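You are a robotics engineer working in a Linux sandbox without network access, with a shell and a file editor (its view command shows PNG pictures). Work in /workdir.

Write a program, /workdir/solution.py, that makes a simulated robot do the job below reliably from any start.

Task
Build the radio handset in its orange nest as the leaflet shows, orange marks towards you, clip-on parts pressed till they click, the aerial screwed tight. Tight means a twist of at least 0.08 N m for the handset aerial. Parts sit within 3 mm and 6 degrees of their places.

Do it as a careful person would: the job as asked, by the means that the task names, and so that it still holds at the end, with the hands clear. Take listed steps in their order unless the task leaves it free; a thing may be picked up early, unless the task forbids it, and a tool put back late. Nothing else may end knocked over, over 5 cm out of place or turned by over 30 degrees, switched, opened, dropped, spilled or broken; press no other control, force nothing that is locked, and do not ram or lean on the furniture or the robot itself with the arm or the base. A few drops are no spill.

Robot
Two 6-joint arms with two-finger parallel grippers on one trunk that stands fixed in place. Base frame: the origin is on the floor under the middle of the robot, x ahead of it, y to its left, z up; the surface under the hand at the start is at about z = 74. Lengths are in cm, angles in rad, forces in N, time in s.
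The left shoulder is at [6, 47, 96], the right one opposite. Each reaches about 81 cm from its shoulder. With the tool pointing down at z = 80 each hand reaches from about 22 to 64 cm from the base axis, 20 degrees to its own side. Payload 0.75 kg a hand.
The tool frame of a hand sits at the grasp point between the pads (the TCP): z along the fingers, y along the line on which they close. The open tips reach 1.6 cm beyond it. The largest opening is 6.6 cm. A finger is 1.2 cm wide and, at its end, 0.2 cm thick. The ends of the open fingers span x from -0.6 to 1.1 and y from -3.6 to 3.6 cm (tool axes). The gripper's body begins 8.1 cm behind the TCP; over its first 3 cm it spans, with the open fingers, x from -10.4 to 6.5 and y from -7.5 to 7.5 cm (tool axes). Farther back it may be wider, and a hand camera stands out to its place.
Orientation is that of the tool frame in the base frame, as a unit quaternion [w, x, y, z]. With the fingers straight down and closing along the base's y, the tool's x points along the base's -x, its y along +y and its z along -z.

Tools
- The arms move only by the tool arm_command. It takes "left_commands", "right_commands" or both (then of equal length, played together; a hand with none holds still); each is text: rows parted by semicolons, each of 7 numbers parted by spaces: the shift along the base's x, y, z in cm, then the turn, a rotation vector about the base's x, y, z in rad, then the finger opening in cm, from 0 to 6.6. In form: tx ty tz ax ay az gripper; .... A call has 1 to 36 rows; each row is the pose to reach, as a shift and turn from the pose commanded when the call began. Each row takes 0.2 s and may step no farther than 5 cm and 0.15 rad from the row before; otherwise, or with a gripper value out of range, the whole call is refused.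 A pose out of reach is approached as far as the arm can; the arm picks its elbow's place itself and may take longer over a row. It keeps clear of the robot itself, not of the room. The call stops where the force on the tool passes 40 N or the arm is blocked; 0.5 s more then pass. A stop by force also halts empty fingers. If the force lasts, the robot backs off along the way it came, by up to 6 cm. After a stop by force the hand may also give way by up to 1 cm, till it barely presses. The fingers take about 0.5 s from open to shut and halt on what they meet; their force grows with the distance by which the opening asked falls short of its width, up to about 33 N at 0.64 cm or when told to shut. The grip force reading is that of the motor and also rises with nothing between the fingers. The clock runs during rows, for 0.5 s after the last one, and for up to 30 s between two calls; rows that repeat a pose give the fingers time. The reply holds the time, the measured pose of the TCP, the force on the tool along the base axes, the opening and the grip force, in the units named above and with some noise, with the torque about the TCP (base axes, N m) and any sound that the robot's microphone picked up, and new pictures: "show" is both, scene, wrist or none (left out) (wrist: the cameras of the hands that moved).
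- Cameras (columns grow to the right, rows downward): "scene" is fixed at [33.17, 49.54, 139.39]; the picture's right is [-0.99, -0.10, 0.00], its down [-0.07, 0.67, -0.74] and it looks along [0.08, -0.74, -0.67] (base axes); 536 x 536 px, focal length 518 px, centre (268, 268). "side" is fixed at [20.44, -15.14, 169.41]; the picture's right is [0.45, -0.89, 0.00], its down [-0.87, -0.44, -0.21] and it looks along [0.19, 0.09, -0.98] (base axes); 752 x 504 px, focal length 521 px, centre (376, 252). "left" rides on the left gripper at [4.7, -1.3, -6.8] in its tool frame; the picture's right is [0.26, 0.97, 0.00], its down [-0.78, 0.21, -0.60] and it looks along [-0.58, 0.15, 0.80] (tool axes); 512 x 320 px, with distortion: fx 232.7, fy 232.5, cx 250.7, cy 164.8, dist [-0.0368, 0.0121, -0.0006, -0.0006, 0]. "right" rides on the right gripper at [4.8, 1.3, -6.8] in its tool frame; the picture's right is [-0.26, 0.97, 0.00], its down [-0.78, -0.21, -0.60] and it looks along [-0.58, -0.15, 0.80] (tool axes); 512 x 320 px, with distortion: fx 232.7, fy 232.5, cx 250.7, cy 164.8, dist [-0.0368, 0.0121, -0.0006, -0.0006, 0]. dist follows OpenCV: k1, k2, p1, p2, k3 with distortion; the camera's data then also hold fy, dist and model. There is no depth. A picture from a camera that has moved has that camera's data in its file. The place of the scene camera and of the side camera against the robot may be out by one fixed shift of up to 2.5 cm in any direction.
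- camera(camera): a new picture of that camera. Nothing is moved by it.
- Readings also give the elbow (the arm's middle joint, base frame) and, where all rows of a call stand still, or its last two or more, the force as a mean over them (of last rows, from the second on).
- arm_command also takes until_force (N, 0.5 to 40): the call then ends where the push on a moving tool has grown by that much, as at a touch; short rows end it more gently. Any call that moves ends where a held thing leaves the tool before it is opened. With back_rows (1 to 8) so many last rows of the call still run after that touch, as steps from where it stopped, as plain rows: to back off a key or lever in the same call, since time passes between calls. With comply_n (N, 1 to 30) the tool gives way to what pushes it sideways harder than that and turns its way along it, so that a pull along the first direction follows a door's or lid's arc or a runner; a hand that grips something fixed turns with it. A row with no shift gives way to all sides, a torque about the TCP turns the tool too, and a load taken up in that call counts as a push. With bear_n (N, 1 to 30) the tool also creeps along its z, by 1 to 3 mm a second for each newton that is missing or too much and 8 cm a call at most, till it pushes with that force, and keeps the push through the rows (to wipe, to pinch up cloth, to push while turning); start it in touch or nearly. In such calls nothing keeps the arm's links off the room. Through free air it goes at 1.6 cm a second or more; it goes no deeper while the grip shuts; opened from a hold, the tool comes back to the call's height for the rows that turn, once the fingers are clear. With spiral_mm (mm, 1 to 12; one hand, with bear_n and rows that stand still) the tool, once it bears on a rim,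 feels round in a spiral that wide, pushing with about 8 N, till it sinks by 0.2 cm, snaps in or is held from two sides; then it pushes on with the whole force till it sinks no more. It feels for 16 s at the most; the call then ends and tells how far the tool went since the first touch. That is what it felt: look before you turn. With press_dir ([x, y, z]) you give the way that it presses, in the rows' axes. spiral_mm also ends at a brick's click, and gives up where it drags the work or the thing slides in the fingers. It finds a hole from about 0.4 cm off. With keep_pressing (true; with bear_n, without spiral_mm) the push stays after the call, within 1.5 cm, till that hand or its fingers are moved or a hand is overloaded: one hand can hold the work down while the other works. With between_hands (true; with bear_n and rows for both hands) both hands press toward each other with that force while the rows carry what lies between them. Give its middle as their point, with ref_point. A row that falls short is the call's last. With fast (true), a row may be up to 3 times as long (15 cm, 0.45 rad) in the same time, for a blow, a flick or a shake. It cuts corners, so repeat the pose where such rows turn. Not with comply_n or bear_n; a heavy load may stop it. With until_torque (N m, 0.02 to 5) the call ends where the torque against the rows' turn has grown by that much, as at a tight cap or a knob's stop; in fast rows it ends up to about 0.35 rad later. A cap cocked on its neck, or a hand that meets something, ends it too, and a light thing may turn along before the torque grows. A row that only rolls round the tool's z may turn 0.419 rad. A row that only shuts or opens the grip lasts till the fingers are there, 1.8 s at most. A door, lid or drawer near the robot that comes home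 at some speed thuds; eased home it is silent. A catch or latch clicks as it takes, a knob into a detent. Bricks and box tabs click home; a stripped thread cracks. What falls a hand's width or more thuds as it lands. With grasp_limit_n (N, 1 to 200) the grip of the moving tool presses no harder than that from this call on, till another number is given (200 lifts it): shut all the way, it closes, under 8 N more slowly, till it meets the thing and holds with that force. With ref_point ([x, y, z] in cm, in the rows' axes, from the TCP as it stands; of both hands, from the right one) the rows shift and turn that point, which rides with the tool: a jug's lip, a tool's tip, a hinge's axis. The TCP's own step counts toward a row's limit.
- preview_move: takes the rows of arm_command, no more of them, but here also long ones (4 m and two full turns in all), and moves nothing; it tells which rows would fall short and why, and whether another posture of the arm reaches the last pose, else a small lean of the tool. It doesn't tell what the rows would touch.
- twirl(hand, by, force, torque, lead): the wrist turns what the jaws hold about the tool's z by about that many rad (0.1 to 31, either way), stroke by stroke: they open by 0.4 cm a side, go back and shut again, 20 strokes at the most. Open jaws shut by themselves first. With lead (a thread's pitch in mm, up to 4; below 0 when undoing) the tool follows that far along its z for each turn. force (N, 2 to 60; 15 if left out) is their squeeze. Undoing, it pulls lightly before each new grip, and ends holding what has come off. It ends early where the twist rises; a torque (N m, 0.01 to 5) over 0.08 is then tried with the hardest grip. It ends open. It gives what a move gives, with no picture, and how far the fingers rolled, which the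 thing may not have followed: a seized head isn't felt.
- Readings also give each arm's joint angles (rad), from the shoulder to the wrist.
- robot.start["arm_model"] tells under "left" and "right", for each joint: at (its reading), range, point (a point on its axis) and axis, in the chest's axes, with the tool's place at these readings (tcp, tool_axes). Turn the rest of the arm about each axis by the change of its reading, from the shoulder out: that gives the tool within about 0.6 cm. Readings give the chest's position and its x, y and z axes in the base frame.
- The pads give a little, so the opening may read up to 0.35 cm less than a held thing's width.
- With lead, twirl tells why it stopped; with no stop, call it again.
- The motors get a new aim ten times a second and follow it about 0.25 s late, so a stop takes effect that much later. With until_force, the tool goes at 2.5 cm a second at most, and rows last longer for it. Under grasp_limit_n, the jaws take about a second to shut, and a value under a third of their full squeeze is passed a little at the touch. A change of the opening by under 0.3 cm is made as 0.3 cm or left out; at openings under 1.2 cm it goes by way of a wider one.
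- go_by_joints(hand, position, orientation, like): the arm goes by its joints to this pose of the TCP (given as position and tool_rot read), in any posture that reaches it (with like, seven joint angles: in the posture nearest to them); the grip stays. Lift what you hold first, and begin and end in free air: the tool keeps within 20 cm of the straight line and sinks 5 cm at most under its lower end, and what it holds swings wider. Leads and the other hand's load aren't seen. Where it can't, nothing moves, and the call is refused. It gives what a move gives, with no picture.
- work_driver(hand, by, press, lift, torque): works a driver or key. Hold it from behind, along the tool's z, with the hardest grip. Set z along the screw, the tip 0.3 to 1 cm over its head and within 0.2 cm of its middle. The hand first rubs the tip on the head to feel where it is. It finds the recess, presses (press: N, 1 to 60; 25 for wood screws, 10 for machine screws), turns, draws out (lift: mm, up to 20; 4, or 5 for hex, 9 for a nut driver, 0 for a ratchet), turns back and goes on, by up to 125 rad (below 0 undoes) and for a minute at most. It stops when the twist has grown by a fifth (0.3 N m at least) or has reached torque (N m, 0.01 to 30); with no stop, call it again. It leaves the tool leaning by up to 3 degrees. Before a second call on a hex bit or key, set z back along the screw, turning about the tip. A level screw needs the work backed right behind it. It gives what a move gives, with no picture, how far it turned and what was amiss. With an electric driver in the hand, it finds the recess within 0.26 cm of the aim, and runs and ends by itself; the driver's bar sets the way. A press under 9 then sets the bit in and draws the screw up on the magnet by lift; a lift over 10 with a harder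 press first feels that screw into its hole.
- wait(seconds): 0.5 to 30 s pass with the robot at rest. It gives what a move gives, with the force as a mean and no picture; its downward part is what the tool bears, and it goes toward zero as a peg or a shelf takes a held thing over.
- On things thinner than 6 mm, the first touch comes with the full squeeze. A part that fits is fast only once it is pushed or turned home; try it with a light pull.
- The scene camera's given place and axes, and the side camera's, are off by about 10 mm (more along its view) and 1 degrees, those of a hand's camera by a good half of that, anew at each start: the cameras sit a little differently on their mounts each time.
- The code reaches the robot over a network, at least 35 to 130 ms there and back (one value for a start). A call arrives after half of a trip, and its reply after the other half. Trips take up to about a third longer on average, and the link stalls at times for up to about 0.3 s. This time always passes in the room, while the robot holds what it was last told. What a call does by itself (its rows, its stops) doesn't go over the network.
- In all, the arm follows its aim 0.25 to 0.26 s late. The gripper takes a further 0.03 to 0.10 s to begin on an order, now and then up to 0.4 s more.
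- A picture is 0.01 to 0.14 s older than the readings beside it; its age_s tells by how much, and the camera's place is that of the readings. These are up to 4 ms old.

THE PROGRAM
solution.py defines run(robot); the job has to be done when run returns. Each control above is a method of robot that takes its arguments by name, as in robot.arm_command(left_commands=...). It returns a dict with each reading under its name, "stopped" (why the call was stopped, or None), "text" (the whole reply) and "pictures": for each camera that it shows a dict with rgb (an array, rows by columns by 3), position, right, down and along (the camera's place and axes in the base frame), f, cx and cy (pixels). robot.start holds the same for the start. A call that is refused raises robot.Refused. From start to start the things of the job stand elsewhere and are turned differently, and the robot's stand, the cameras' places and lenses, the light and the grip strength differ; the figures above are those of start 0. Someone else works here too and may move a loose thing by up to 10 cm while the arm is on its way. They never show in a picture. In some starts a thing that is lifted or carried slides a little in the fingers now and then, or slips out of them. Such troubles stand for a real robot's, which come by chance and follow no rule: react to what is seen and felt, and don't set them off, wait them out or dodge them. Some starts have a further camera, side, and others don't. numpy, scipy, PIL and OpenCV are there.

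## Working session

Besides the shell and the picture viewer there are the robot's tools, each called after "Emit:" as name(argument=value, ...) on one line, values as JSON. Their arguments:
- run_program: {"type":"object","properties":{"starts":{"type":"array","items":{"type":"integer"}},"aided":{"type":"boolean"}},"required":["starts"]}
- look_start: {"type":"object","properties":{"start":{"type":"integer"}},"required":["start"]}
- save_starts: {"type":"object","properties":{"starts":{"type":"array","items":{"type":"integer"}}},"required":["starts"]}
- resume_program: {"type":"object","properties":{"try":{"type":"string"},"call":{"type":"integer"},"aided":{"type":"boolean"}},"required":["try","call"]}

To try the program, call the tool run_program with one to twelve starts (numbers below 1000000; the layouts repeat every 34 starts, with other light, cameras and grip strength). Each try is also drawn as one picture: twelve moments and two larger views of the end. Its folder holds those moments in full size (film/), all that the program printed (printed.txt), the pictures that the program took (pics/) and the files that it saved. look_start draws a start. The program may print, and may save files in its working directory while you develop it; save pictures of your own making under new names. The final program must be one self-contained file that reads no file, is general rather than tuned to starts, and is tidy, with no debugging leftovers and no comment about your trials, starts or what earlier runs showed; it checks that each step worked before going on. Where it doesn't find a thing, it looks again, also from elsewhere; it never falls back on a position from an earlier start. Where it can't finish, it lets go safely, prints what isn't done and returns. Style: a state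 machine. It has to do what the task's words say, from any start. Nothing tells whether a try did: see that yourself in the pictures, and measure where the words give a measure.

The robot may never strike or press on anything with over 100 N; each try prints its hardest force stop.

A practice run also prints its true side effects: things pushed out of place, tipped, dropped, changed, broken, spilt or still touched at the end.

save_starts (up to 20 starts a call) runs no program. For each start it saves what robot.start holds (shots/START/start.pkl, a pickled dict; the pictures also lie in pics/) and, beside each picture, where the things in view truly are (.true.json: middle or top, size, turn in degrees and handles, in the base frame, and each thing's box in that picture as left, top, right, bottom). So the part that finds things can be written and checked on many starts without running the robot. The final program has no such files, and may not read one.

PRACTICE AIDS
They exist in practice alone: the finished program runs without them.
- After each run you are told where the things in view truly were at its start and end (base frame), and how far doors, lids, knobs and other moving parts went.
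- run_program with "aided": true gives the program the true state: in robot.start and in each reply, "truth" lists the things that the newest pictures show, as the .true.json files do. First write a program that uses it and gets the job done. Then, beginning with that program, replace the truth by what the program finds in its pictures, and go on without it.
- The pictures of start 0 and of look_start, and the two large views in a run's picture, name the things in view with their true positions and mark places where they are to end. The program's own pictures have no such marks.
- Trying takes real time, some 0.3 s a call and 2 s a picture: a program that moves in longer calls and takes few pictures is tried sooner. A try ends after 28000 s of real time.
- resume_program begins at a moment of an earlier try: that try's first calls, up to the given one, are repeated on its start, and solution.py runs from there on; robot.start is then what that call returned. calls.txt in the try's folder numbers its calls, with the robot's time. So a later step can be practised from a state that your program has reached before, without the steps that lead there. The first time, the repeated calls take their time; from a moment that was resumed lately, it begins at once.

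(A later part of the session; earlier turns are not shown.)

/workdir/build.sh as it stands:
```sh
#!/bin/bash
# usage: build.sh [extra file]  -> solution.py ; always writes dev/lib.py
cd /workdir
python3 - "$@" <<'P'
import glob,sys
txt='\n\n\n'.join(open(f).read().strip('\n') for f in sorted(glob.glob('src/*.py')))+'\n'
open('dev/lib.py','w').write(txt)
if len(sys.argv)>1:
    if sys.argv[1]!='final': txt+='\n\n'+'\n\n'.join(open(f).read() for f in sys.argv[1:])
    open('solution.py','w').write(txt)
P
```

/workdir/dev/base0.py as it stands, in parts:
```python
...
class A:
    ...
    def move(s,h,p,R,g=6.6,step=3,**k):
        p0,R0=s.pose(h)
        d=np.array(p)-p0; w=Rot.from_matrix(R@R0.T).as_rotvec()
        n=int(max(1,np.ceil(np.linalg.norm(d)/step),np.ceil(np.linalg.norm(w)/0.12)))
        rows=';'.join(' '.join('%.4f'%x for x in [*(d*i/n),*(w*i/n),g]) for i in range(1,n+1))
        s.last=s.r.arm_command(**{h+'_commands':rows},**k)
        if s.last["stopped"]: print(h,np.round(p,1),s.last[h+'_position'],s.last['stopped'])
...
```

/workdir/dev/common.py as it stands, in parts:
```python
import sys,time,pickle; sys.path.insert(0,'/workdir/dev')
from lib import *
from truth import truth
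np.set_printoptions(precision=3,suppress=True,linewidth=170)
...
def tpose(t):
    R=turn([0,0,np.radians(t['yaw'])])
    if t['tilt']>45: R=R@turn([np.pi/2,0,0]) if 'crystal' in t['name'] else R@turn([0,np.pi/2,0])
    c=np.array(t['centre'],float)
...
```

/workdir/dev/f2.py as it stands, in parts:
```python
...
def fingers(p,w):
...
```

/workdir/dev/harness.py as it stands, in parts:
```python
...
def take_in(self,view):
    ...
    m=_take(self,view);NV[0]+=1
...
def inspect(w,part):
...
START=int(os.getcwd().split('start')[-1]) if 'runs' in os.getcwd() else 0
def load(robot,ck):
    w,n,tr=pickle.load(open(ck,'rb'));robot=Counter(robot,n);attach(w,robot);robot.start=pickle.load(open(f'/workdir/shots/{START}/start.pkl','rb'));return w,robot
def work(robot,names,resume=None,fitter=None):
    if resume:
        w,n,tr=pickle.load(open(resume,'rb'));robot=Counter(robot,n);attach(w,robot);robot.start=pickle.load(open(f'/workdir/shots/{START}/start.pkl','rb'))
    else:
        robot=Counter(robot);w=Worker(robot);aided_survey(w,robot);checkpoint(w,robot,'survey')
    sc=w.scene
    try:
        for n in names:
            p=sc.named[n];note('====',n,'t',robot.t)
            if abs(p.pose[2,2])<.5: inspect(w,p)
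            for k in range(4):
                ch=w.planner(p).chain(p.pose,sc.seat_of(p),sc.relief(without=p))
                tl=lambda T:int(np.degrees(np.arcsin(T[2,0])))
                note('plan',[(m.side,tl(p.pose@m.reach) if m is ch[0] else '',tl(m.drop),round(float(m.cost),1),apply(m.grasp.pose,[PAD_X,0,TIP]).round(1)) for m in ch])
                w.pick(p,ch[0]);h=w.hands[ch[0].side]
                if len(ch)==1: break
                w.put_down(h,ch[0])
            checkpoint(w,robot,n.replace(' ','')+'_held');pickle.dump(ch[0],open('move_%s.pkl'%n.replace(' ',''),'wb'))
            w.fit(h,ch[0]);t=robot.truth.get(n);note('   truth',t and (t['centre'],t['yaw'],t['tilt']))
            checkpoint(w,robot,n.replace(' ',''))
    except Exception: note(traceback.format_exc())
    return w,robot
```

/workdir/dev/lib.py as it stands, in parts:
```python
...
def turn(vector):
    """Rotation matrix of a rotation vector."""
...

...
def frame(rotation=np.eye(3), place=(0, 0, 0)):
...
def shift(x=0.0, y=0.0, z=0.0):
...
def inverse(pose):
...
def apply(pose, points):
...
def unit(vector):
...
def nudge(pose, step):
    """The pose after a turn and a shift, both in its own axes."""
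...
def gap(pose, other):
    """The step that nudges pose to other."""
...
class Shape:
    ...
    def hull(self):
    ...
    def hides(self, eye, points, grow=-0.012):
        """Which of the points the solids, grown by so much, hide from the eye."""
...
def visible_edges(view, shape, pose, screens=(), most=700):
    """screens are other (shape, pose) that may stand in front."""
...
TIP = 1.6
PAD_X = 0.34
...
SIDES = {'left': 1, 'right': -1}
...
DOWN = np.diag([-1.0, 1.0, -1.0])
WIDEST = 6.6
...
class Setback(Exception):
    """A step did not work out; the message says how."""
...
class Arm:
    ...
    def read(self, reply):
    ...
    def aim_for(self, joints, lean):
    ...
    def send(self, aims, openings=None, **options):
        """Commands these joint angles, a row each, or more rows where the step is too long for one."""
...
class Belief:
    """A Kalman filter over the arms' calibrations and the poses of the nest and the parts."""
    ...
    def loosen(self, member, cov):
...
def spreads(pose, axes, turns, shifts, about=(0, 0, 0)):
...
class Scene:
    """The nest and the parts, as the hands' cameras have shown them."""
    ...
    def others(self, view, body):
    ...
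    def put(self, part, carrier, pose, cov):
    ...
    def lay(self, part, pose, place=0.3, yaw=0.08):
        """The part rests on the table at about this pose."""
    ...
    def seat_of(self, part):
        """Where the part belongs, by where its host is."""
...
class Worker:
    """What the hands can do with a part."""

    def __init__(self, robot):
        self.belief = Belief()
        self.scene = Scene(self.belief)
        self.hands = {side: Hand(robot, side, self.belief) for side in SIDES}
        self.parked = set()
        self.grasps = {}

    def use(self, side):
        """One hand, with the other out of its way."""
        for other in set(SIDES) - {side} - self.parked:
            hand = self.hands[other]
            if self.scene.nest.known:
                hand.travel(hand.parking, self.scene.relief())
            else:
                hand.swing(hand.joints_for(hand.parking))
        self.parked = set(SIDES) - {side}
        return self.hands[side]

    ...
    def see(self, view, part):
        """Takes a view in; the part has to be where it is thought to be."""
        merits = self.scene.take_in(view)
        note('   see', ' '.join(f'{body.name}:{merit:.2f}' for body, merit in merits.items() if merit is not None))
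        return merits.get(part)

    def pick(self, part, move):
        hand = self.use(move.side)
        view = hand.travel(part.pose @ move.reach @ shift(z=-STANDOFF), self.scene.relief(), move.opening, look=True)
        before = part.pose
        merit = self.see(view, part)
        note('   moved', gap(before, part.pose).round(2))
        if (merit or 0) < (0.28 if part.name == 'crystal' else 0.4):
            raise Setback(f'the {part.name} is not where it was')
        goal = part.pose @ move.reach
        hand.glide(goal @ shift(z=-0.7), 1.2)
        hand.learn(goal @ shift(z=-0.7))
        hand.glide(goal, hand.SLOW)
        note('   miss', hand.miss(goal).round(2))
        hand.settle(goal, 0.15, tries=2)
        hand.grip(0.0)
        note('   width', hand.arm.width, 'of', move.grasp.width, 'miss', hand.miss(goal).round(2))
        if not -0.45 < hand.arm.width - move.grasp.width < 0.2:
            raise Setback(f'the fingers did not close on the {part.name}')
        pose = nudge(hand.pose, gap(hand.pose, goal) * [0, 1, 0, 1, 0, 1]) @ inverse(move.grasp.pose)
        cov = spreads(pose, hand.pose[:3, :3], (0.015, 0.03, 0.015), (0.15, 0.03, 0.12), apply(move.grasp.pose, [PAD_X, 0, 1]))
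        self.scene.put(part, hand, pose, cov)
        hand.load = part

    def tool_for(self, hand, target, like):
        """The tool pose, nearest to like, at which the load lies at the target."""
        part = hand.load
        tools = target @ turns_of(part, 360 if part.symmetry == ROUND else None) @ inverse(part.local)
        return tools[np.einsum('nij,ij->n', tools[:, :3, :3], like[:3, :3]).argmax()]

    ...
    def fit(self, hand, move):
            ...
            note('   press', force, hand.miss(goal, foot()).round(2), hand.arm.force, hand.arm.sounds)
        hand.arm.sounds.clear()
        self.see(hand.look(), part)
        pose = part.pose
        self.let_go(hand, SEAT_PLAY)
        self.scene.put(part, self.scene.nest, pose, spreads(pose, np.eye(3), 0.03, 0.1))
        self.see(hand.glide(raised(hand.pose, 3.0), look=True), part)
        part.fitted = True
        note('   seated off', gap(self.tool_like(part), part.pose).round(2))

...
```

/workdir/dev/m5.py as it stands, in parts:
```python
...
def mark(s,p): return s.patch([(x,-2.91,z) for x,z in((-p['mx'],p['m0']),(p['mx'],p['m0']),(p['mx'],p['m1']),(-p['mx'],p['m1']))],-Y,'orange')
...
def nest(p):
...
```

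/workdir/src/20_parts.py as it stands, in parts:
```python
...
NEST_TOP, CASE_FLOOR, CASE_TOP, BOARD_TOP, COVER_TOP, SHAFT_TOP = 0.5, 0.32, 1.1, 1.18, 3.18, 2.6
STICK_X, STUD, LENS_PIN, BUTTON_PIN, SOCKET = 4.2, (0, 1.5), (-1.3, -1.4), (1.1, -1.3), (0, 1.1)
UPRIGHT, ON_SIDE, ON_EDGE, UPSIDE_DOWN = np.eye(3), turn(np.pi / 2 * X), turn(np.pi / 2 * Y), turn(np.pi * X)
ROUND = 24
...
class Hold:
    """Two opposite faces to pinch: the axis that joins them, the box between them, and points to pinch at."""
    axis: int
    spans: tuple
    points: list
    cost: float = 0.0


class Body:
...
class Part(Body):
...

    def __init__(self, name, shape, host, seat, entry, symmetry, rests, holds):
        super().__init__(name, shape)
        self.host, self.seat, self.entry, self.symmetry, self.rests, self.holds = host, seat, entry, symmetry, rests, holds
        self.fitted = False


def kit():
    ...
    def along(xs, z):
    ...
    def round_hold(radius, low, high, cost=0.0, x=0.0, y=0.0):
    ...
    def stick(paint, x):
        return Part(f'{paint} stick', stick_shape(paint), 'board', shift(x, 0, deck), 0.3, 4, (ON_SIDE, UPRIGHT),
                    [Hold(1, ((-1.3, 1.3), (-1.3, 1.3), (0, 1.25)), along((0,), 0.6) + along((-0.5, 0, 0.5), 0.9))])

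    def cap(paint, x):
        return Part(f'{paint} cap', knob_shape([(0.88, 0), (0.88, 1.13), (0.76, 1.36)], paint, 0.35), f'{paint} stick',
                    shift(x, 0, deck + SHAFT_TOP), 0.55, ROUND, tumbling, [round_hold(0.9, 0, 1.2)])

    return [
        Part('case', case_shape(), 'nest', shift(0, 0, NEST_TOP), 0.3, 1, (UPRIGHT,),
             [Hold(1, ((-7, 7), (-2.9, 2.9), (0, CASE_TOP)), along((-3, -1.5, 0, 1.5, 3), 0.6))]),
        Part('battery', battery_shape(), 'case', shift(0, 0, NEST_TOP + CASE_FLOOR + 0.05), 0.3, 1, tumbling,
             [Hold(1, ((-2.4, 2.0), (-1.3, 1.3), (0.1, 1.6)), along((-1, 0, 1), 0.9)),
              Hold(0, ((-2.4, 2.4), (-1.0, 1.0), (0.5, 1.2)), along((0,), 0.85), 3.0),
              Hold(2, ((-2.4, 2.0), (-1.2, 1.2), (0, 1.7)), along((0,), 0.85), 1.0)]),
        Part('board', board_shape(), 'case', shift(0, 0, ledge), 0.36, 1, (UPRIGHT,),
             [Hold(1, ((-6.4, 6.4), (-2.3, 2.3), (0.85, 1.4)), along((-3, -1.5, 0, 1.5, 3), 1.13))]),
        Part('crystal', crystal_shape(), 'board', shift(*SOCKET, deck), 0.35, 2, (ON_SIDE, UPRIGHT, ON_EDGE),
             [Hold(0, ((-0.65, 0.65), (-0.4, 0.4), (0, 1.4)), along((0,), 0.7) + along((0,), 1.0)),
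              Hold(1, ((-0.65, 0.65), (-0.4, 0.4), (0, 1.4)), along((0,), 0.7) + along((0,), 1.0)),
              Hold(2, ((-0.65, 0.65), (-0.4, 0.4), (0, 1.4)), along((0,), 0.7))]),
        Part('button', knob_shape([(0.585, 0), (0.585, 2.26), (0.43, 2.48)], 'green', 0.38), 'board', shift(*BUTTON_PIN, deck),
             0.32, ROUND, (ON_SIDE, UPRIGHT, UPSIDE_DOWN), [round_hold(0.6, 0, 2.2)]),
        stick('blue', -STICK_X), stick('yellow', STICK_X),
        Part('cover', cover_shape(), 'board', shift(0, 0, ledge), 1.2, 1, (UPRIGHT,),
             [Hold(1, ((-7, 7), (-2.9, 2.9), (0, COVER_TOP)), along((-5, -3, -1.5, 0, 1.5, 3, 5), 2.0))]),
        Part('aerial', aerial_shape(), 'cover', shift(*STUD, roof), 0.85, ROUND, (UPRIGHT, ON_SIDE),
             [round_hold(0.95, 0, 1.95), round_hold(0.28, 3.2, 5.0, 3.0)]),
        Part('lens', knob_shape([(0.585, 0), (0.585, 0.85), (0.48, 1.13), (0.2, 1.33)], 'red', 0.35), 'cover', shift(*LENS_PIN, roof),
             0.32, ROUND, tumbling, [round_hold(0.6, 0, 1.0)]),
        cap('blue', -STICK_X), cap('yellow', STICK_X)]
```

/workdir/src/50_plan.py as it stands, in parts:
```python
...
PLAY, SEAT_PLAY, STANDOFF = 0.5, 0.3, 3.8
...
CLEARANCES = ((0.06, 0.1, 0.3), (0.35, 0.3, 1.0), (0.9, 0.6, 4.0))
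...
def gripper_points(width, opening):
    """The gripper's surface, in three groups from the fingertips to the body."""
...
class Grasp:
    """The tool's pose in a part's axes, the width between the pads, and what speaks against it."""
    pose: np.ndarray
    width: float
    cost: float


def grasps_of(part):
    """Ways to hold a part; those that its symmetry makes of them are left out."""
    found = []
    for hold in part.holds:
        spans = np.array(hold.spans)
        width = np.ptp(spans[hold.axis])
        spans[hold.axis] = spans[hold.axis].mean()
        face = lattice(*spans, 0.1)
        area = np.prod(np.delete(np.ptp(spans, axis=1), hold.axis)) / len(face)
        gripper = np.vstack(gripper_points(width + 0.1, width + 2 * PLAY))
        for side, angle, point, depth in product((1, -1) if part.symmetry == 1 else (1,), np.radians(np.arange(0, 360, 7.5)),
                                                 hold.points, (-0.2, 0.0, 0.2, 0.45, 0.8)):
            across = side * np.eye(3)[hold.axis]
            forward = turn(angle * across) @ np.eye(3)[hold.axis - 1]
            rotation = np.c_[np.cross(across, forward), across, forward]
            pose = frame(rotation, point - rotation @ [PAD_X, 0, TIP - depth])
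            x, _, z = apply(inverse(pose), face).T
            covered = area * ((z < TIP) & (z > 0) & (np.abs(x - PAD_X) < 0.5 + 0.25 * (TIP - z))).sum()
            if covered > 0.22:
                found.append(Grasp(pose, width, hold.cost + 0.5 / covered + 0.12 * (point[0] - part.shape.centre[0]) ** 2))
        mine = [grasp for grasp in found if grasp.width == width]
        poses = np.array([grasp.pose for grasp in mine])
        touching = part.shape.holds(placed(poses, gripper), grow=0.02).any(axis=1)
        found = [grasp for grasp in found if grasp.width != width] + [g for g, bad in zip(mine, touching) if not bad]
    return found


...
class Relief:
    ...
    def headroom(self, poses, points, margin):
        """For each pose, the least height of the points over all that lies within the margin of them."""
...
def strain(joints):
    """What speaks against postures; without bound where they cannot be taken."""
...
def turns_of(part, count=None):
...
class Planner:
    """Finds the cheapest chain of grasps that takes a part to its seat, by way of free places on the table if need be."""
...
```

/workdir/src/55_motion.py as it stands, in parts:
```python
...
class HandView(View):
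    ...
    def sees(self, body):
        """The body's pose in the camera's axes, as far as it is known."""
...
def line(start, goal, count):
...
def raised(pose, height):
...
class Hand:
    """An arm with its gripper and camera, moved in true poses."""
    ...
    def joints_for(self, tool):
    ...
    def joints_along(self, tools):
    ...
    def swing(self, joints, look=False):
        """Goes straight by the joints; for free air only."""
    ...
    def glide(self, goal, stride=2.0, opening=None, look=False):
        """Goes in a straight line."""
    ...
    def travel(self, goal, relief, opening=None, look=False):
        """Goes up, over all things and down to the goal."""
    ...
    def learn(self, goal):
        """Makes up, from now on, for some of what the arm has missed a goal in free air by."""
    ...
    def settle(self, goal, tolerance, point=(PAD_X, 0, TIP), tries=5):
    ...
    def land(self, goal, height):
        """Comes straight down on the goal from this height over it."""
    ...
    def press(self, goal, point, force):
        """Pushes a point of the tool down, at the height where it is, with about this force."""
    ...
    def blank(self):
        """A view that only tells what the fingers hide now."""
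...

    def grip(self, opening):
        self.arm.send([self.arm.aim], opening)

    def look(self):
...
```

View /workdir/tmp/a.png

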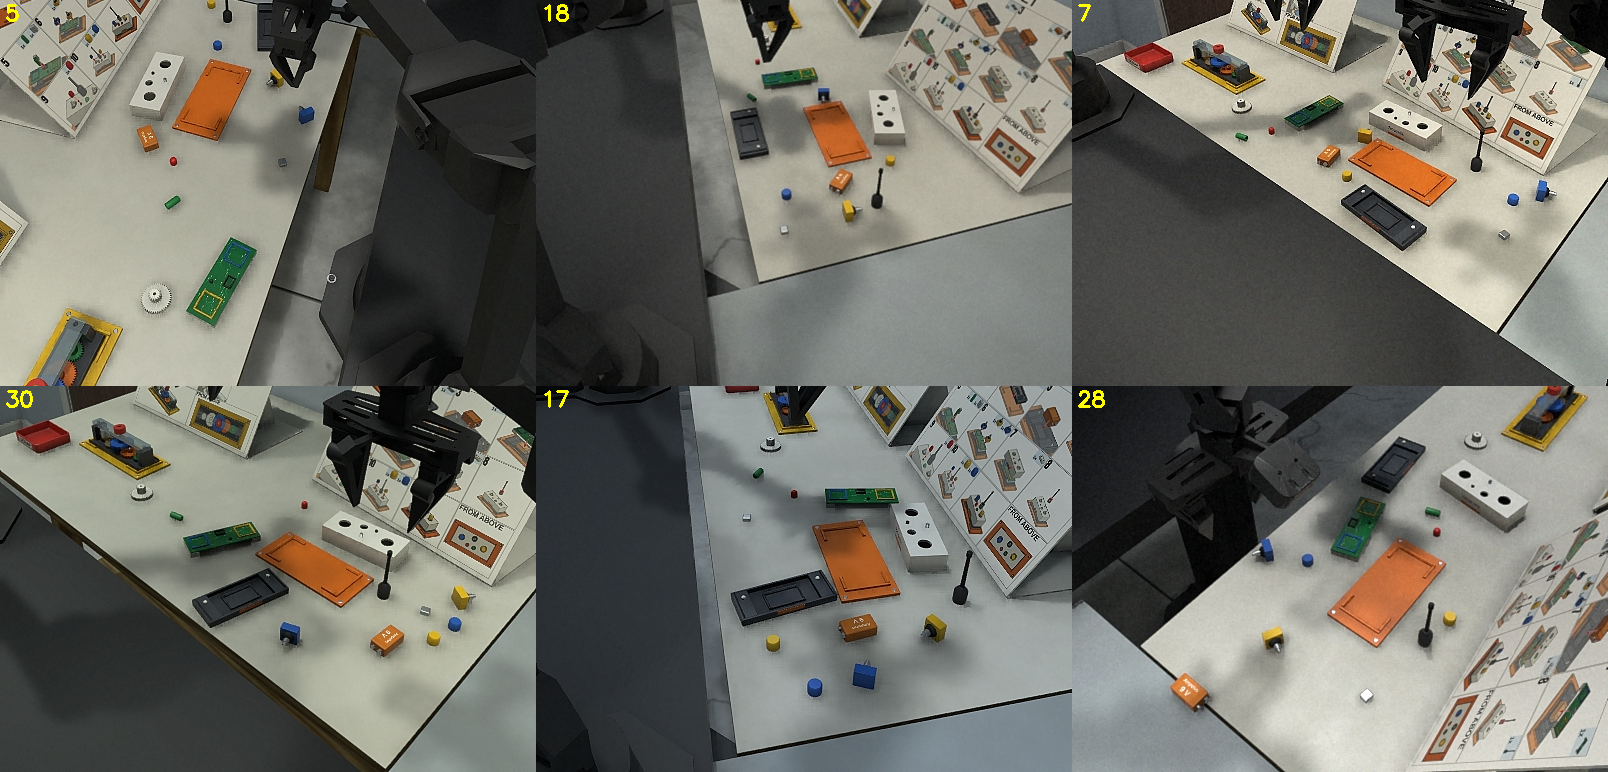

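```bash
cd /workdir
python3 - <<'E'
import re
p='/workdir/src/20_parts.py';s=open(p).read()
s=s.replace('''    def __init__(self, name, shape, host, seat, entry, symmetry, rests, holds):
        super().__init__(name, shape)
        self.host, self.seat, self.entry, self.symmetry, self.rests, self.holds = host, seat, entry, symmetry, rests, holds
''','''    def __init__(self, name, shape, host, seat, entry, symmetry, rests, holds, joint='clip'):
        super().__init__(name, shape)
        self.host, self.seat, self.entry, self.symmetry, self.rests, self.holds = host, seat, entry, symmetry, rests, holds
        self.joint = joint
''')
s=s.replace("    cost: float = 0.0\n","    cost: float = 0.0\n    squeeze: float = 200.0\n")
s=s.replace("shift(x, 0, deck), 0.3, 4","shift(x, 0, deck), 0.4, 4")
s=s.replace("along((-3, -1.5, 0, 1.5, 3), 0.6))]),","along((-3, -1.5, 0, 1.5, 3), 0.6))], 'loose'),")
s=s.replace("along((0,), 0.85), 1.0)]),","along((0,), 0.85), 1.0)], 'loose'),")
s=s.replace("shift(0, 0, ledge), 0.36, 1","shift(0, 0, ledge), 0.4, 1").replace("shift(*SOCKET, deck), 0.35, 2","shift(*SOCKET, deck), 0.4, 2").replace("             0.32, ROUND","             0.4, ROUND")
s=s.replace("shift(0, 0, ledge), 1.2, 1","shift(0, 0, ledge), 0.4, 1")
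s=s.replace("along((-5, -3, -1.5, 0, 1.5, 3, 5), 2.0))]),","along((-5, -3, -1.5, 0, 1.5, 3, 5), 2.0), 0.0, 11.0)]),")
s=s.replace("round_hold(0.28, 3.2, 5.0, 3.0)]),","round_hold(0.28, 3.2, 5.0, 3.0)], 'thread'),")
open(p,'w').write(s)
p='/workdir/src/50_plan.py';s=open(p).read()
s=s.replace("    width: float\n    cost: float\n","    width: float\n    squeeze: float\n    cost: float\n")
s=s.replace("Grasp(pose, width, hold.cost","Grasp(pose, width, hold.squeeze, hold.cost")
open(p,'w').write(s)
p='/workdir/src/55_motion.py';s=open(p).read()
s=s.replace('''    def grip(self, opening):
        self.arm.send([self.arm.aim], opening)
''','''    def grip(self, opening, squeeze=200.0):
        self.arm.send([self.arm.aim], opening, grasp_limit_n=squeeze)
''')
open(p,'w').write(s)
E
cat > src/70_work.py <<'E'
# ---------------------------------------------------------------- taking parts up and fitting them


def note(*words):
    print(*words)


def bell(offset, spread):
    return np.exp(-0.5 * (offset / spread) ** 2) / spread


class Seeker:
    """Where a part goes in, by where it was set down and how far it sank, and how the arm tends to miss."""

    SPAN = np.linspace(-0.4, 0.4, 41)
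    PLACES = np.stack(np.meshgrid(SPAN, SPAN), -1)
    HEIGHT_ERRORS = np.linspace(-0.5, 0.5, 21)[:, None, None]

    def __init__(self, entry, doubt):
        far = np.linalg.norm(self.PLACES, axis=-1)
        self.chances = (bell(far, doubt) + 0.1 * bell(far, 2.5 * doubt)) * bell(self.HEIGHT_ERRORS, 0.13)
        self.entry, self.if_blocked = entry, self.chances
        self.drift, self.wanted = np.zeros(2), np.zeros(2)

    def aim(self):
        self.wanted = self.PLACES.reshape(-1, 2)[cv2.GaussianBlur(self.chances.sum(axis=0), (0, 0), 2.2).argmax()]
        return self.wanted - self.drift

    def landed(self, place):
        self.drift += 0.5 * np.clip(place - self.wanted, -0.2, 0.2)

    def felt(self, miss):
        """Takes in where the part has come to rest; gives the chance that it is in."""
        fits = 0.85 * np.exp(-(np.linalg.norm(self.PLACES - miss[:2], axis=-1) / 0.07) ** 4)
        height = miss[2] - self.HEIGHT_ERRORS
        inside = self.chances * fits * bell(height - 0.06, 0.07)
        self.if_blocked = self.chances * (1 - fits) * (bell(height - self.entry, 0.06) + 0.1 * bell(height - self.entry, 0.25))
        self.chances = inside + self.if_blocked + 1e-300
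        return inside.sum() / self.chances.sum()

    def refute(self):
        self.chances = self.if_blocked + 1e-300


class Worker:
    """What the hands can do with a part."""

    def __init__(self, robot):
        self.belief = Belief()
        self.scene = Scene(self.belief)
        self.hands = {side: Hand(robot, side, self.belief) for side in SIDES}
        self.parked = set()
        self.grasps = {}
        self.pad_gives = []

    def use(self, side):
        """One hand, with the other out of its way."""
        for other in set(SIDES) - {side} - self.parked:
            hand = self.hands[other]
            if self.scene.nest.known:
                hand.travel(hand.parking, self.scene.relief())
            else:
                hand.swing(hand.joints_for(hand.parking))
        self.parked = set(SIDES) - {side}
        return self.hands[side]

    def planner(self, part):
        if part not in self.grasps:
            self.grasps[part] = grasps_of(part)
        return Planner(part, self.grasps[part], self.hands)

    def see(self, view, part):
        """Takes a view in; gives the merit of the part's match."""
        before = part.local
        merits = self.scene.take_in(view)
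        note('   see', ' '.join(f'{body.name}:{merit:.2f}' for body, merit in merits.items() if merit is not None), '|', gap(before, part.local).round(2))
        return merits.get(part) or 0.0

    def pick(self, part, move):
        hand = self.use(move.side)
        view = hand.travel(part.pose @ move.reach @ shift(z=-STANDOFF), self.scene.relief(), move.opening, look=True)
        if self.see(view, part) < (0.28 if part.name == 'crystal' else 0.4):
            raise Setback(f'the {part.name} is not where it was')
        goal = part.pose @ move.reach
        hand.glide(goal @ shift(z=-0.7), 1.2)
        hand.learn(goal @ shift(z=-0.7))
        hand.glide(goal, hand.SLOW)
        hand.settle(goal, 0.15, tries=2)
        note('   miss', hand.miss(goal).round(2))
        hand.grip(0.0, move.grasp.squeeze)
        note('   width', hand.arm.width, 'of', move.grasp.width, 'miss', hand.miss(goal).round(2), hand.arm.reply[hand.side + '_gripper_force'])
        if not -0.45 < hand.arm.width - move.grasp.width < 0.2:
            raise Setback(f'the fingers did not close on the {part.name}')
        pose = nudge(hand.pose, gap(hand.pose, goal) * [0, 1, 0, 1, 0, 1]) @ inverse(move.grasp.pose)
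        self.scene.put(part, hand, pose, np.zeros((6, 6)))
        hand.load = part
        self.may_have_slid(hand, 1.0)
        self.see(hand.glide(raised(hand.pose, 1.5), look=True), part)
        note('   width', hand.arm.width)

    def may_have_slid(self, hand, amount):
        part = hand.load
        pads = apply(inverse(part.local), [PAD_X, 0, 1])
        self.belief.loosen(part, amount ** 2 * spreads(part.local, np.eye(3), (0.015, 0.035, 0.015), (0.15, 0.03, 0.12), pads))

    def tool_for(self, hand, target, like):
        """The tool pose, nearest to like, at which the load lies at the target."""
        part = hand.load
        tools = target @ turns_of(part, 360 if part.symmetry == ROUND else None) @ inverse(part.local)
        return tools[np.einsum('nij,ij->n', tools[:, :3, :3], like[:3, :3]).argmax()]

    def let_go(self, hand, play):
        hand.arm.lean = np.zeros(6)
        hand.arm.send([hand.arm.aim_for(hand.arm.joints, 0)])
        hand.grip(min(WIDEST, hand.arm.width + 0.2 + 2 * play))
        hand.load = None

    def put_down(self, hand, move):
        part = hand.load
        view = hand.travel(raised(self.tool_for(hand, move.target, move.drop), 1.5), self.scene.relief(), look=True)
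        self.may_have_slid(hand, 0.5)
        self.see(view, part)
        goal = self.tool_for(hand, move.target, move.drop)
        hand.glide(raised(goal, -0.15), hand.SLOW)
        note('   miss', hand.miss(goal).round(2))
        pose = part.pose
        self.let_go(hand, PLAY)
        self.scene.lay(part, pose)
        self.see(hand.glide(hand.pose @ shift(z=-STANDOFF), look=True), part)

    def hover(self, hand, goal):
        """The lowest pose over the goal in which hand and load are well clear of all things."""
        return raised(goal, max(0, 1.1 - self.scene.relief().headroom(goal[None], hand.points(), 0.8)[0]))

    def vantage(self, hand, goal):
        """A pose near the goal from which the camera sees the load's host, and the load against a ground that is unlike it."""
        part, view = hand.load, hand.blank()
        host, across = self.scene.named[part.host], unit(goal[:3, 1] * [1, 1, 0])
        held = visible_edges(view, part.shape, view.sees(part)).points
        choices = []
        for x, y in ((0, 0), (0, 4), (0, -4), (0, 6), (0, -6), (3, 0), (-3, 0), (5, 0), (-5, 0)):
            pose = self.hover(hand, shift(*(y * across + x * np.cross(Z, across))) @ goal)
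            camera = pose @ hand.calibration.mount
            back = inverse(camera)
            screens = [(body.shape, back @ (pose @ body.local if body is part else body.pose))
                       for body in self.scene.others(view, host) if body is part or getattr(body, 'fitted', False)]
            worth = min(len(visible_edges(view, host.shape, back @ host.pose, screens).index), 200)
            if part.name == 'button' and len(held):
                eye, points = apply(inverse(host.pose), camera[:3, 3]), apply(inverse(host.pose) @ pose @ part.local, held)
                worth -= 150 * host.shape.hides(eye, eye + 4 * (points - eye)).mean()
            choices.append((worth - 8 * np.linalg.norm((pose - goal)[:3, 3]) - 20 * strain(hand.calibration.joints_for(pose)), pose))
        return max(choices, key=lambda choice: choice[0])[1]

    def line_up(self, hand, move):
        """Looks at the load and its host, and brings the load to just over its seat."""
        part = hand.load

        def above():
            return raised(self.tool_for(hand, self.scene.seat_of(part), move.drop), part.entry + 0.85)

        spot = self.vantage(hand, above())
        note('   vantage', (spot - above())[:3, 3].round(1))
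        view = hand.travel(spot, self.scene.relief(), look=True)
        self.may_have_slid(hand, 0.6)
        self.see(view, part)
        hover = self.hover(hand, above())
        if np.linalg.norm((hover - hand.pose)[:2, 3]) > 1:
            top = max(hover[2, 3], hand.pose[2, 3])
            way = line(hand.pose, raised(hover, top - hover[2, 3]), 8) + line(raised(hover, top - hover[2, 3]), hover, 4)
            self.see(hand.run(hand.joints_along(way), 1.5, look=True), part)
        if hand.miss(above())[2] > 1:
            hand.glide(self.hover(hand, above()))
            hand.glide(above(), 0.8)
        return raised(above(), -part.entry - 0.85)

    def seek(self, hand, goal, seeker, pecks):
        """Sets the load down lightly here and there till it sinks in; tells whether it did."""
        part = hand.load
        foot = part.local[:3, 3]
        for _ in range(pecks):
            hand.land(shift(*seeker.aim()) @ raised(goal, part.entry - 0.15), 1.0)
            first = hand.miss(goal, foot)
            seeker.landed(first[:2])
            if first[2] > part.entry + 0.6:
                raise Setback(f'the {part.name} is held up well over its seat')
            hand.press(hand.pose, foot, 10)
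            miss = hand.miss(goal, foot)
            chance = seeker.felt(miss)
            note('   peck', seeker.wanted.round(2), first.round(2), miss.round(2), hand.arm.force, hand.arm.sounds, round(chance, 2))
            if chance > 0.5 or hand.arm.sounds:
                return True
        return False

    def clip(self, hand, goal, point, forces):
        """Presses ever harder till a click is heard."""
        for force in forces:
            if hand.arm.sounds or hand.miss(goal, point)[2] < -0.35:
                break
            hand.press(goal, point, force)
            note('   press', force, hand.miss(goal, point).round(2), hand.arm.force, hand.arm.sounds)
        return bool(hand.arm.sounds)

    def leave(self, hand):
        """Lets go of the load where it is, and looks at it from a little higher."""
        part, pose = hand.load, hand.load.pose
        self.let_go(hand, SEAT_PLAY)
        self.scene.put(part, self.scene.nest, pose, spreads(pose, np.eye(3), 0.03, 0.1))
        merit = self.see(hand.glide(raised(hand.pose, 3.0), look=True), part)
        note('   seated off', gap(self.tool_like(part), part.pose).round(2))
        return merit

    def push(self, hand, part, spot):
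        """Presses a spot of the part down with the shut fingers."""
        relief, place = self.scene.relief(without=part), apply(part.pose, spot)
        tools = np.array([frame(turn(yaw * Z) @ turn(tilt * Y) @ DOWN) for yaw in np.radians(np.arange(0, 360, 15))
                          for tilt in np.radians(np.arange(-40, 41, 8))])
        tips = np.c_[PAD_X - 0.45 * np.sign(tools[:, 2, 0]), 0 * tools[:, 2, 0], TIP + 0 * tools[:, 2, 0]]
        tools[:, :3, 3] = place - np.einsum('nij,nj->ni', tools[:, :3, :3], tips)
        joints = hand.calibration.joints_for(tools, hand.arm.joints)
        cost = strain(joints) + 6 * np.maximum(0, 1.15 - joints[:, 2]) ** 2 + 3 * tools[:, 2, 0] ** 2 + 0.3 * np.abs(joints - hand.arm.joints).max(axis=1)
        for points, (margin, least, _) in zip(gripper_points(0, 0), CLEARANCES):
            cost += np.where(relief.headroom(tools, points, margin + 0.1) > least, 0, np.inf)
        goal, tip = tools[cost.argmin()], tips[cost.argmin()]
        note('   push', cost.min().round(1), np.degrees(np.arcsin(goal[2, 0])).round())
        hand.travel(raised(goal, 2.0), self.scene.relief(), 0.0)
        hand.land(goal, 1.0)
        note('   landed', hand.miss(goal, tip).round(2))
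        clicked = self.clip(hand, goal, tip, (12, 19, 26, 32))
        hand.glide(raised(hand.pose, 2.0))
        return clicked

    def fit(self, hand, move):
        part = hand.load
        for doubt, pecks in ((0.05, 7), (0.08, 14)):
            goal, seeker = self.line_up(hand, move), Seeker(part.entry, doubt)
            hand.arm.sounds.clear()
            if self.seek(hand, goal, seeker, pecks):
                break
        else:
            raise Setback(f'the {part.name} does not go in')
        clicked = part.joint == 'loose' or self.clip(hand, goal, part.local[:3, 3], (16, 21, 26) if move.grasp.squeeze > 50 else (14,))
        self.leave(hand)
        if not clicked:
            top = {'cover': (-1.6, 0.4, COVER_TOP), 'board': (-1, -0.3, BOARD_TOP)}.get(part.name, (0, 0, part.shape.hull[:, 2].max()))
            self.push(hand, part, top)
        part.fitted = True

    def tool_like(self, part):
        seats = self.scene.seat_of(part) @ turns_of(part, 360 if part.symmetry == ROUND else None)
        return seats[np.einsum('nij,ij->n', seats[:, :3, :3], part.pose[:3, :3]).argmax()]
E
./build.sh
python3 - <<'E'
p='/workdir/dev/harness.py';s=open(p).read()
s=s.replace("def work(robot,names,resume=None,fitter=None):","def work(robot,names,resume=None,flip=False,hold=()):")
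s=s.replace("            if abs(p.pose[2,2])<.5: inspect(w,p)\n","""            if n=='crystal':
                if flip: p.local=p.local@shift(z=.7)@frame(UPSIDE_DOWN)@shift(z=-.7)
            elif abs(p.pose[2,2])<.5: inspect(w,p)
""")
s=s.replace("            w.fit(h,ch[0]);","            w.move=ch[0]\n            if n in hold: break\n            w.fit(h,ch[0]);")
s=s.replace("    except Exception: note(traceback.format_exc())\n","    except Exception: note(traceback.format_exc());w.failed=True\n")
open(p,'w').write(s)
E
cat > solution.py <<'E'
import sys; sys.path.insert(0,'/workdir/dev')
from harness import *
def run(robot):
    if START in (33,17): work(robot,['case','board','crystal','button','blue stick','cover','lens','blue cap'],flip=START==17)
    elif START==25: work(robot,['case','board','crystal','cover','lens'],flip=True)
    else: work(robot,['case','board','cover','aerial'],hold=['aerial'])
E
cd dev; OPENBLAS_NUM_THREADS=1 python3 -c "from harness import *"
```

```text
(no output)
```

Emit:
run_program(starts=[33,17,25,13], aided=true)

```text
start 33: the program ran to its end; ended at 262 s after 90 calls; force stops 0; side effects: none; picture: runs/024_start33/film.png
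truly, at the start (base frame, cm): handset case middle [31.4, -9.6, 74.8], turned -80.0 degrees; nine-volt battery middle [35.2, -25.3, 74.8], turned -5.0 degrees; circuit board middle [55.3, 12.0, 74.8], turned 120.0 degrees; radio crystal middle [51.1, -25.0, 74.4], turned 136.0 degrees; green power button middle [33.7, 1.2, 74.6], turned 16.0 degrees; blue stick unit middle [28.0, 6.2, 75.3], turned -11.0 degrees; yellow stick unit middle [58.4, -26.6, 75.3], turned 117.0 degrees; handset cover middle [50.4, -11.9, 76.0], turned -96.0 degrees; handset aerial middle [57.8, -11.6, 78.5], turned -105.0 degrees; red lamp lens middle [31.2, 12.5, 74.7], turned -173.0 degrees; blue thumb cap middle [39.7, 6.6, 74.7], turned 90.0 degrees; yellow thumb cap middle [27.5, -20.9, 74.7], turned -58.0 degrees; new white gear middle [35.2, 30.5, 75.1], turned -90.0 degrees
truly, at the end (base frame, cm): handset case middle [41.8, -8.0, 75.4], turned -90.0 degrees; nine-volt battery middle [35.2, -25.3, 74.8], turned -5.0 degrees; circuit board middle [41.8, -8.0, 76.6], turned -90.0 degrees; radio crystal middle [42.9, -8.0, 77.7], turned 90.0 degrees; green power button middle [33.7, 1.2, 74.6], turned 16.0 degrees; blue stick unit middle [28.0, 6.2, 75.3], turned -11.0 degrees; yellow stick unit middle [58.4, -26.6, 75.3], turned 117.0 degrees; handset cover middle [50.4, -11.9, 76.0], turned -96.0 degrees; handset aerial middle [57.8, -11.6, 78.5], turned -105.0 degrees; red lamp lens middle [31.2, 12.5, 74.7], turned -173.0 degrees; blue thumb cap middle [39.7, 6.6, 74.7], turned 90.0 degrees; yellow thumb cap middle [27.5, -20.9, 74.7], turned -58.0 degrees; handset leaflet middle [72.9, -11.5, 87.3], turned -87.0 degrees; green cell middle [38.5, -71.2, 76.1], turned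 -50.0 degrees; green gear middle [42.2, 40.9, 76.2], turned -90.0 degrees; green cell middle [44.7, -71.2, 76.1], turned 30.0 degrees

start 17: the program ran to its end; ended at 163 s after 65 calls; force stops 0; side effects: handset case is still touched; picture: runs/024_start17/film.png
truly, at the start (base frame, cm): handset case middle [29.5, -14.7, 74.8], turned 10.0 degrees; nine-volt battery middle [37.8, -22.8, 74.8], turned -174.0 degrees; circuit board middle [47.8, 7.5, 74.8], turned -11.0 degrees; radio crystal middle [26.9, 5.8, 74.4], turned 77.0 degrees; green power button middle [30.9, 19.7, 74.6], turned -132.0 degrees; blue stick unit middle [36.7, -30.1, 75.3], turned 63.0 degrees; yellow stick unit middle [46.9, -25.6, 75.3], turned -157.0 degrees; handset cover middle [52.8, -6.2, 76.0], turned -98.0 degrees; handset aerial middle [54.0, -19.8, 78.5], turned -68.0 degrees; red lamp lens middle [36.3, 11.2, 74.7], turned 121.0 degrees; blue thumb cap middle [30.2, -30.7, 74.7], turned -118.0 degrees; yellow thumb cap middle [26.5, -22.9, 74.7], turned -150.0 degrees; new white gear middle [35.2, 30.5, 75.1], turned -90.0 degrees; handset leaflet middle [70.6, -0.2, 87.3], turned -91.0 degrees; green gear middle [42.2, 40.9, 76.2], turned -90.0 degrees
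truly, at the end (base frame, cm): handset case middle [41.7, -8.0, 75.4], turned -90.0 degrees; nine-volt battery middle [37.8, -22.8, 74.8], turned -174.0 degrees; circuit board middle [47.8, 7.5, 74.8], turned -11.0 degrees; radio crystal middle [26.9, 5.8, 74.4], turned 77.0 degrees; green power button middle [30.9, 19.7, 74.6], turned -132.0 degrees; blue stick unit middle [36.7, -30.1, 75.3], turned 63.0 degrees; yellow stick unit middle [46.9, -25.6, 75.3], turned -157.0 degrees; handset cover middle [52.8, -6.2, 76.0], turned -98.0 degrees; handset aerial middle [54.0, -19.8, 78.5], turned -68.0 degrees; red lamp lens middle [36.3, 11.2, 74.7], turned 121.0 degrees; blue thumb cap middle [30.2, -30.7, 74.7], turned -118.0 degrees; yellow thumb cap middle [26.5, -22.9, 74.7], turned -150.0 degrees; red thumb nut middle [42.2, 47.0, 80.3], turned -90.0 degrees; clear bridge middle [42.2, 47.0, 79.1], turned -90.0 degrees; blue gear middle [42.2, 47.0, 76.8], turned -90.0 degrees; green gear middle [42.2, 40.9, 76.2], turned -90.0 degrees

start 25: the program ran to its end; ended at 154 s after 63 calls; force stops 0; side effects: handset case is still touched; picture: runs/024_start25/film.png
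truly, at the start (base frame, cm): handset case middle [28.9, -11.1, 74.8], turned -14.0 degrees; nine-volt battery middle [38.7, -28.0, 74.8], turned -128.0 degrees; circuit board middle [43.9, 9.9, 74.8], turned 172.0 degrees; radio crystal middle [55.2, -23.3, 74.4], turned 116.0 degrees; green power button middle [33.1, 19.1, 74.6], turned -141.0 degrees; blue stick unit middle [54.6, 3.2, 75.3], turned 112.0 degrees; yellow stick unit middle [56.3, -3.7, 75.3], turned 87.0 degrees; handset cover middle [53.1, -36.2, 76.0], turned -91.0 degrees; handset aerial middle [49.7, -14.6, 78.5], turned -66.0 degrees; red lamp lens middle [27.2, 16.1, 74.7], turned -169.0 degrees; blue thumb cap middle [54.3, -12.0, 74.7], turned 23.0 degrees; yellow thumb cap middle [47.1, -30.0, 74.7], turned 175.0 degrees; new white gear middle [35.2, 30.5, 75.1], turned -90.0 degrees; handset leaflet middle [72.9, -13.7, 87.3], turned -93.0 degrees; green gear middle [42.2, 40.9, 76.2], turned -90.0 degrees; orange gear middle [42.2, 44.2, 75.9], turned -90.0 degrees
truly, at the end (base frame, cm): handset case middle [41.7, -8.0, 75.4], turned -90.0 degrees; nine-volt battery middle [38.7, -28.0, 74.8], turned -128.0 degrees; circuit board middle [43.9, 9.9, 74.8], turned 172.0 degrees; radio crystal middle [55.2, -23.3, 74.4], turned 116.0 degrees; green power button middle [33.1, 19.1, 74.6], turned -141.0 degrees; blue stick unit middle [54.6, 3.2, 75.3], turned 112.0 degrees; yellow stick unit middle [56.3, -3.7, 75.3], turned 87.0 degrees; handset cover middle [53.1, -36.2, 76.0], turned -91.0 degrees; handset aerial middle [49.7, -14.6, 78.5], turned -66.0 degrees; red lamp lens middle [27.2, 16.1, 74.7], turned -169.0 degrees; blue thumb cap middle [54.3, -12.0, 74.7], turned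 23.0 degrees; yellow thumb cap middle [47.1, -30.0, 74.7], turned 175.0 degrees; red thumb nut middle [42.2, 47.0, 80.3], turned -90.0 degrees; clear bridge middle [42.2, 47.0, 79.1], turned -90.0 degrees; blue gear middle [42.2, 47.0, 76.8], turned -90.0 degrees; green gear middle [42.2, 40.9, 76.2], turned -90.0 degrees

start 13: the program ran to its end; ended at 286 s after 122 calls; force stops 0; side effects: handset cover is still touched; picture: runs/024_start13/film.png
truly, at the start (base frame, cm): handset case middle [27.0, 13.2, 74.8], turned -82.0 degrees; nine-volt battery middle [38.4, -31.9, 74.8], turned 44.0 degrees; circuit board middle [40.7, 15.8, 74.8], turned 177.0 degrees; radio crystal middle [49.8, -27.6, 74.4], turned 80.0 degrees; green power button middle [25.1, -1.0, 74.6], turned 159.0 degrees; blue stick unit middle [54.9, -18.0, 75.3], turned 4.0 degrees; yellow stick unit middle [32.8, -12.0, 75.3], turned 107.0 degrees; handset cover middle [34.1, -22.6, 76.0], turned -164.0 degrees; handset aerial middle [49.8, -22.9, 78.5], turned -53.0 degrees; red lamp lens middle [30.2, 0.4, 74.7], turned 38.0 degrees; blue thumb cap middle [23.8, -21.2, 74.7], turned 166.0 degrees; yellow thumb cap middle [31.3, -30.4, 74.7], turned -65.0 degrees; new white gear middle [35.2, 30.5, 75.1], turned -90.0 degrees; handset leaflet middle [72.6, -3.8, 87.3], turned -100.0 degrees; green gear middle [42.2, 40.9, 76.2], turned -90.0 degrees; orange gear middle [42.2, 44.2, 75.9], turned -90.0 degrees
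truly, at the end (base frame, cm): handset case middle [41.7, -8.0, 75.4], turned -90.0 degrees; nine-volt battery middle [38.4, -31.9, 74.8], turned 44.0 degrees; circuit board middle [41.7, -8.0, 76.6], turned -90.0 degrees; radio crystal middle [49.8, -27.6, 74.4], turned 80.0 degrees; green power button middle [25.1, -1.0, 74.6], turned 159.0 degrees; blue stick unit middle [54.9, -18.0, 75.3], turned 4.0 degrees; yellow stick unit middle [32.8, -12.0, 75.3], turned 107.0 degrees; handset cover middle [41.7, -8.3, 78.0], turned -90.0 degrees; handset aerial middle [49.8, -22.9, 78.5], turned -53.0 degrees; red lamp lens middle [30.2, 0.4, 74.7], turned 38.0 degrees; blue thumb cap middle [23.8, -21.2, 74.7], turned 166.0 degrees; yellow thumb cap middle [31.3, -30.4, 74.7], turned -65.0 degrees; red thumb nut middle [42.2, 47.0, 80.3], turned -90.0 degrees; clear bridge middle [42.2, 47.0, 79.1], turned -90.0 degrees; blue gear middle [42.2, 47.0, 76.8], turned -90.0 degrees; green gear middle [42.2, 40.9, 76.2], turned -90.0 degrees
```

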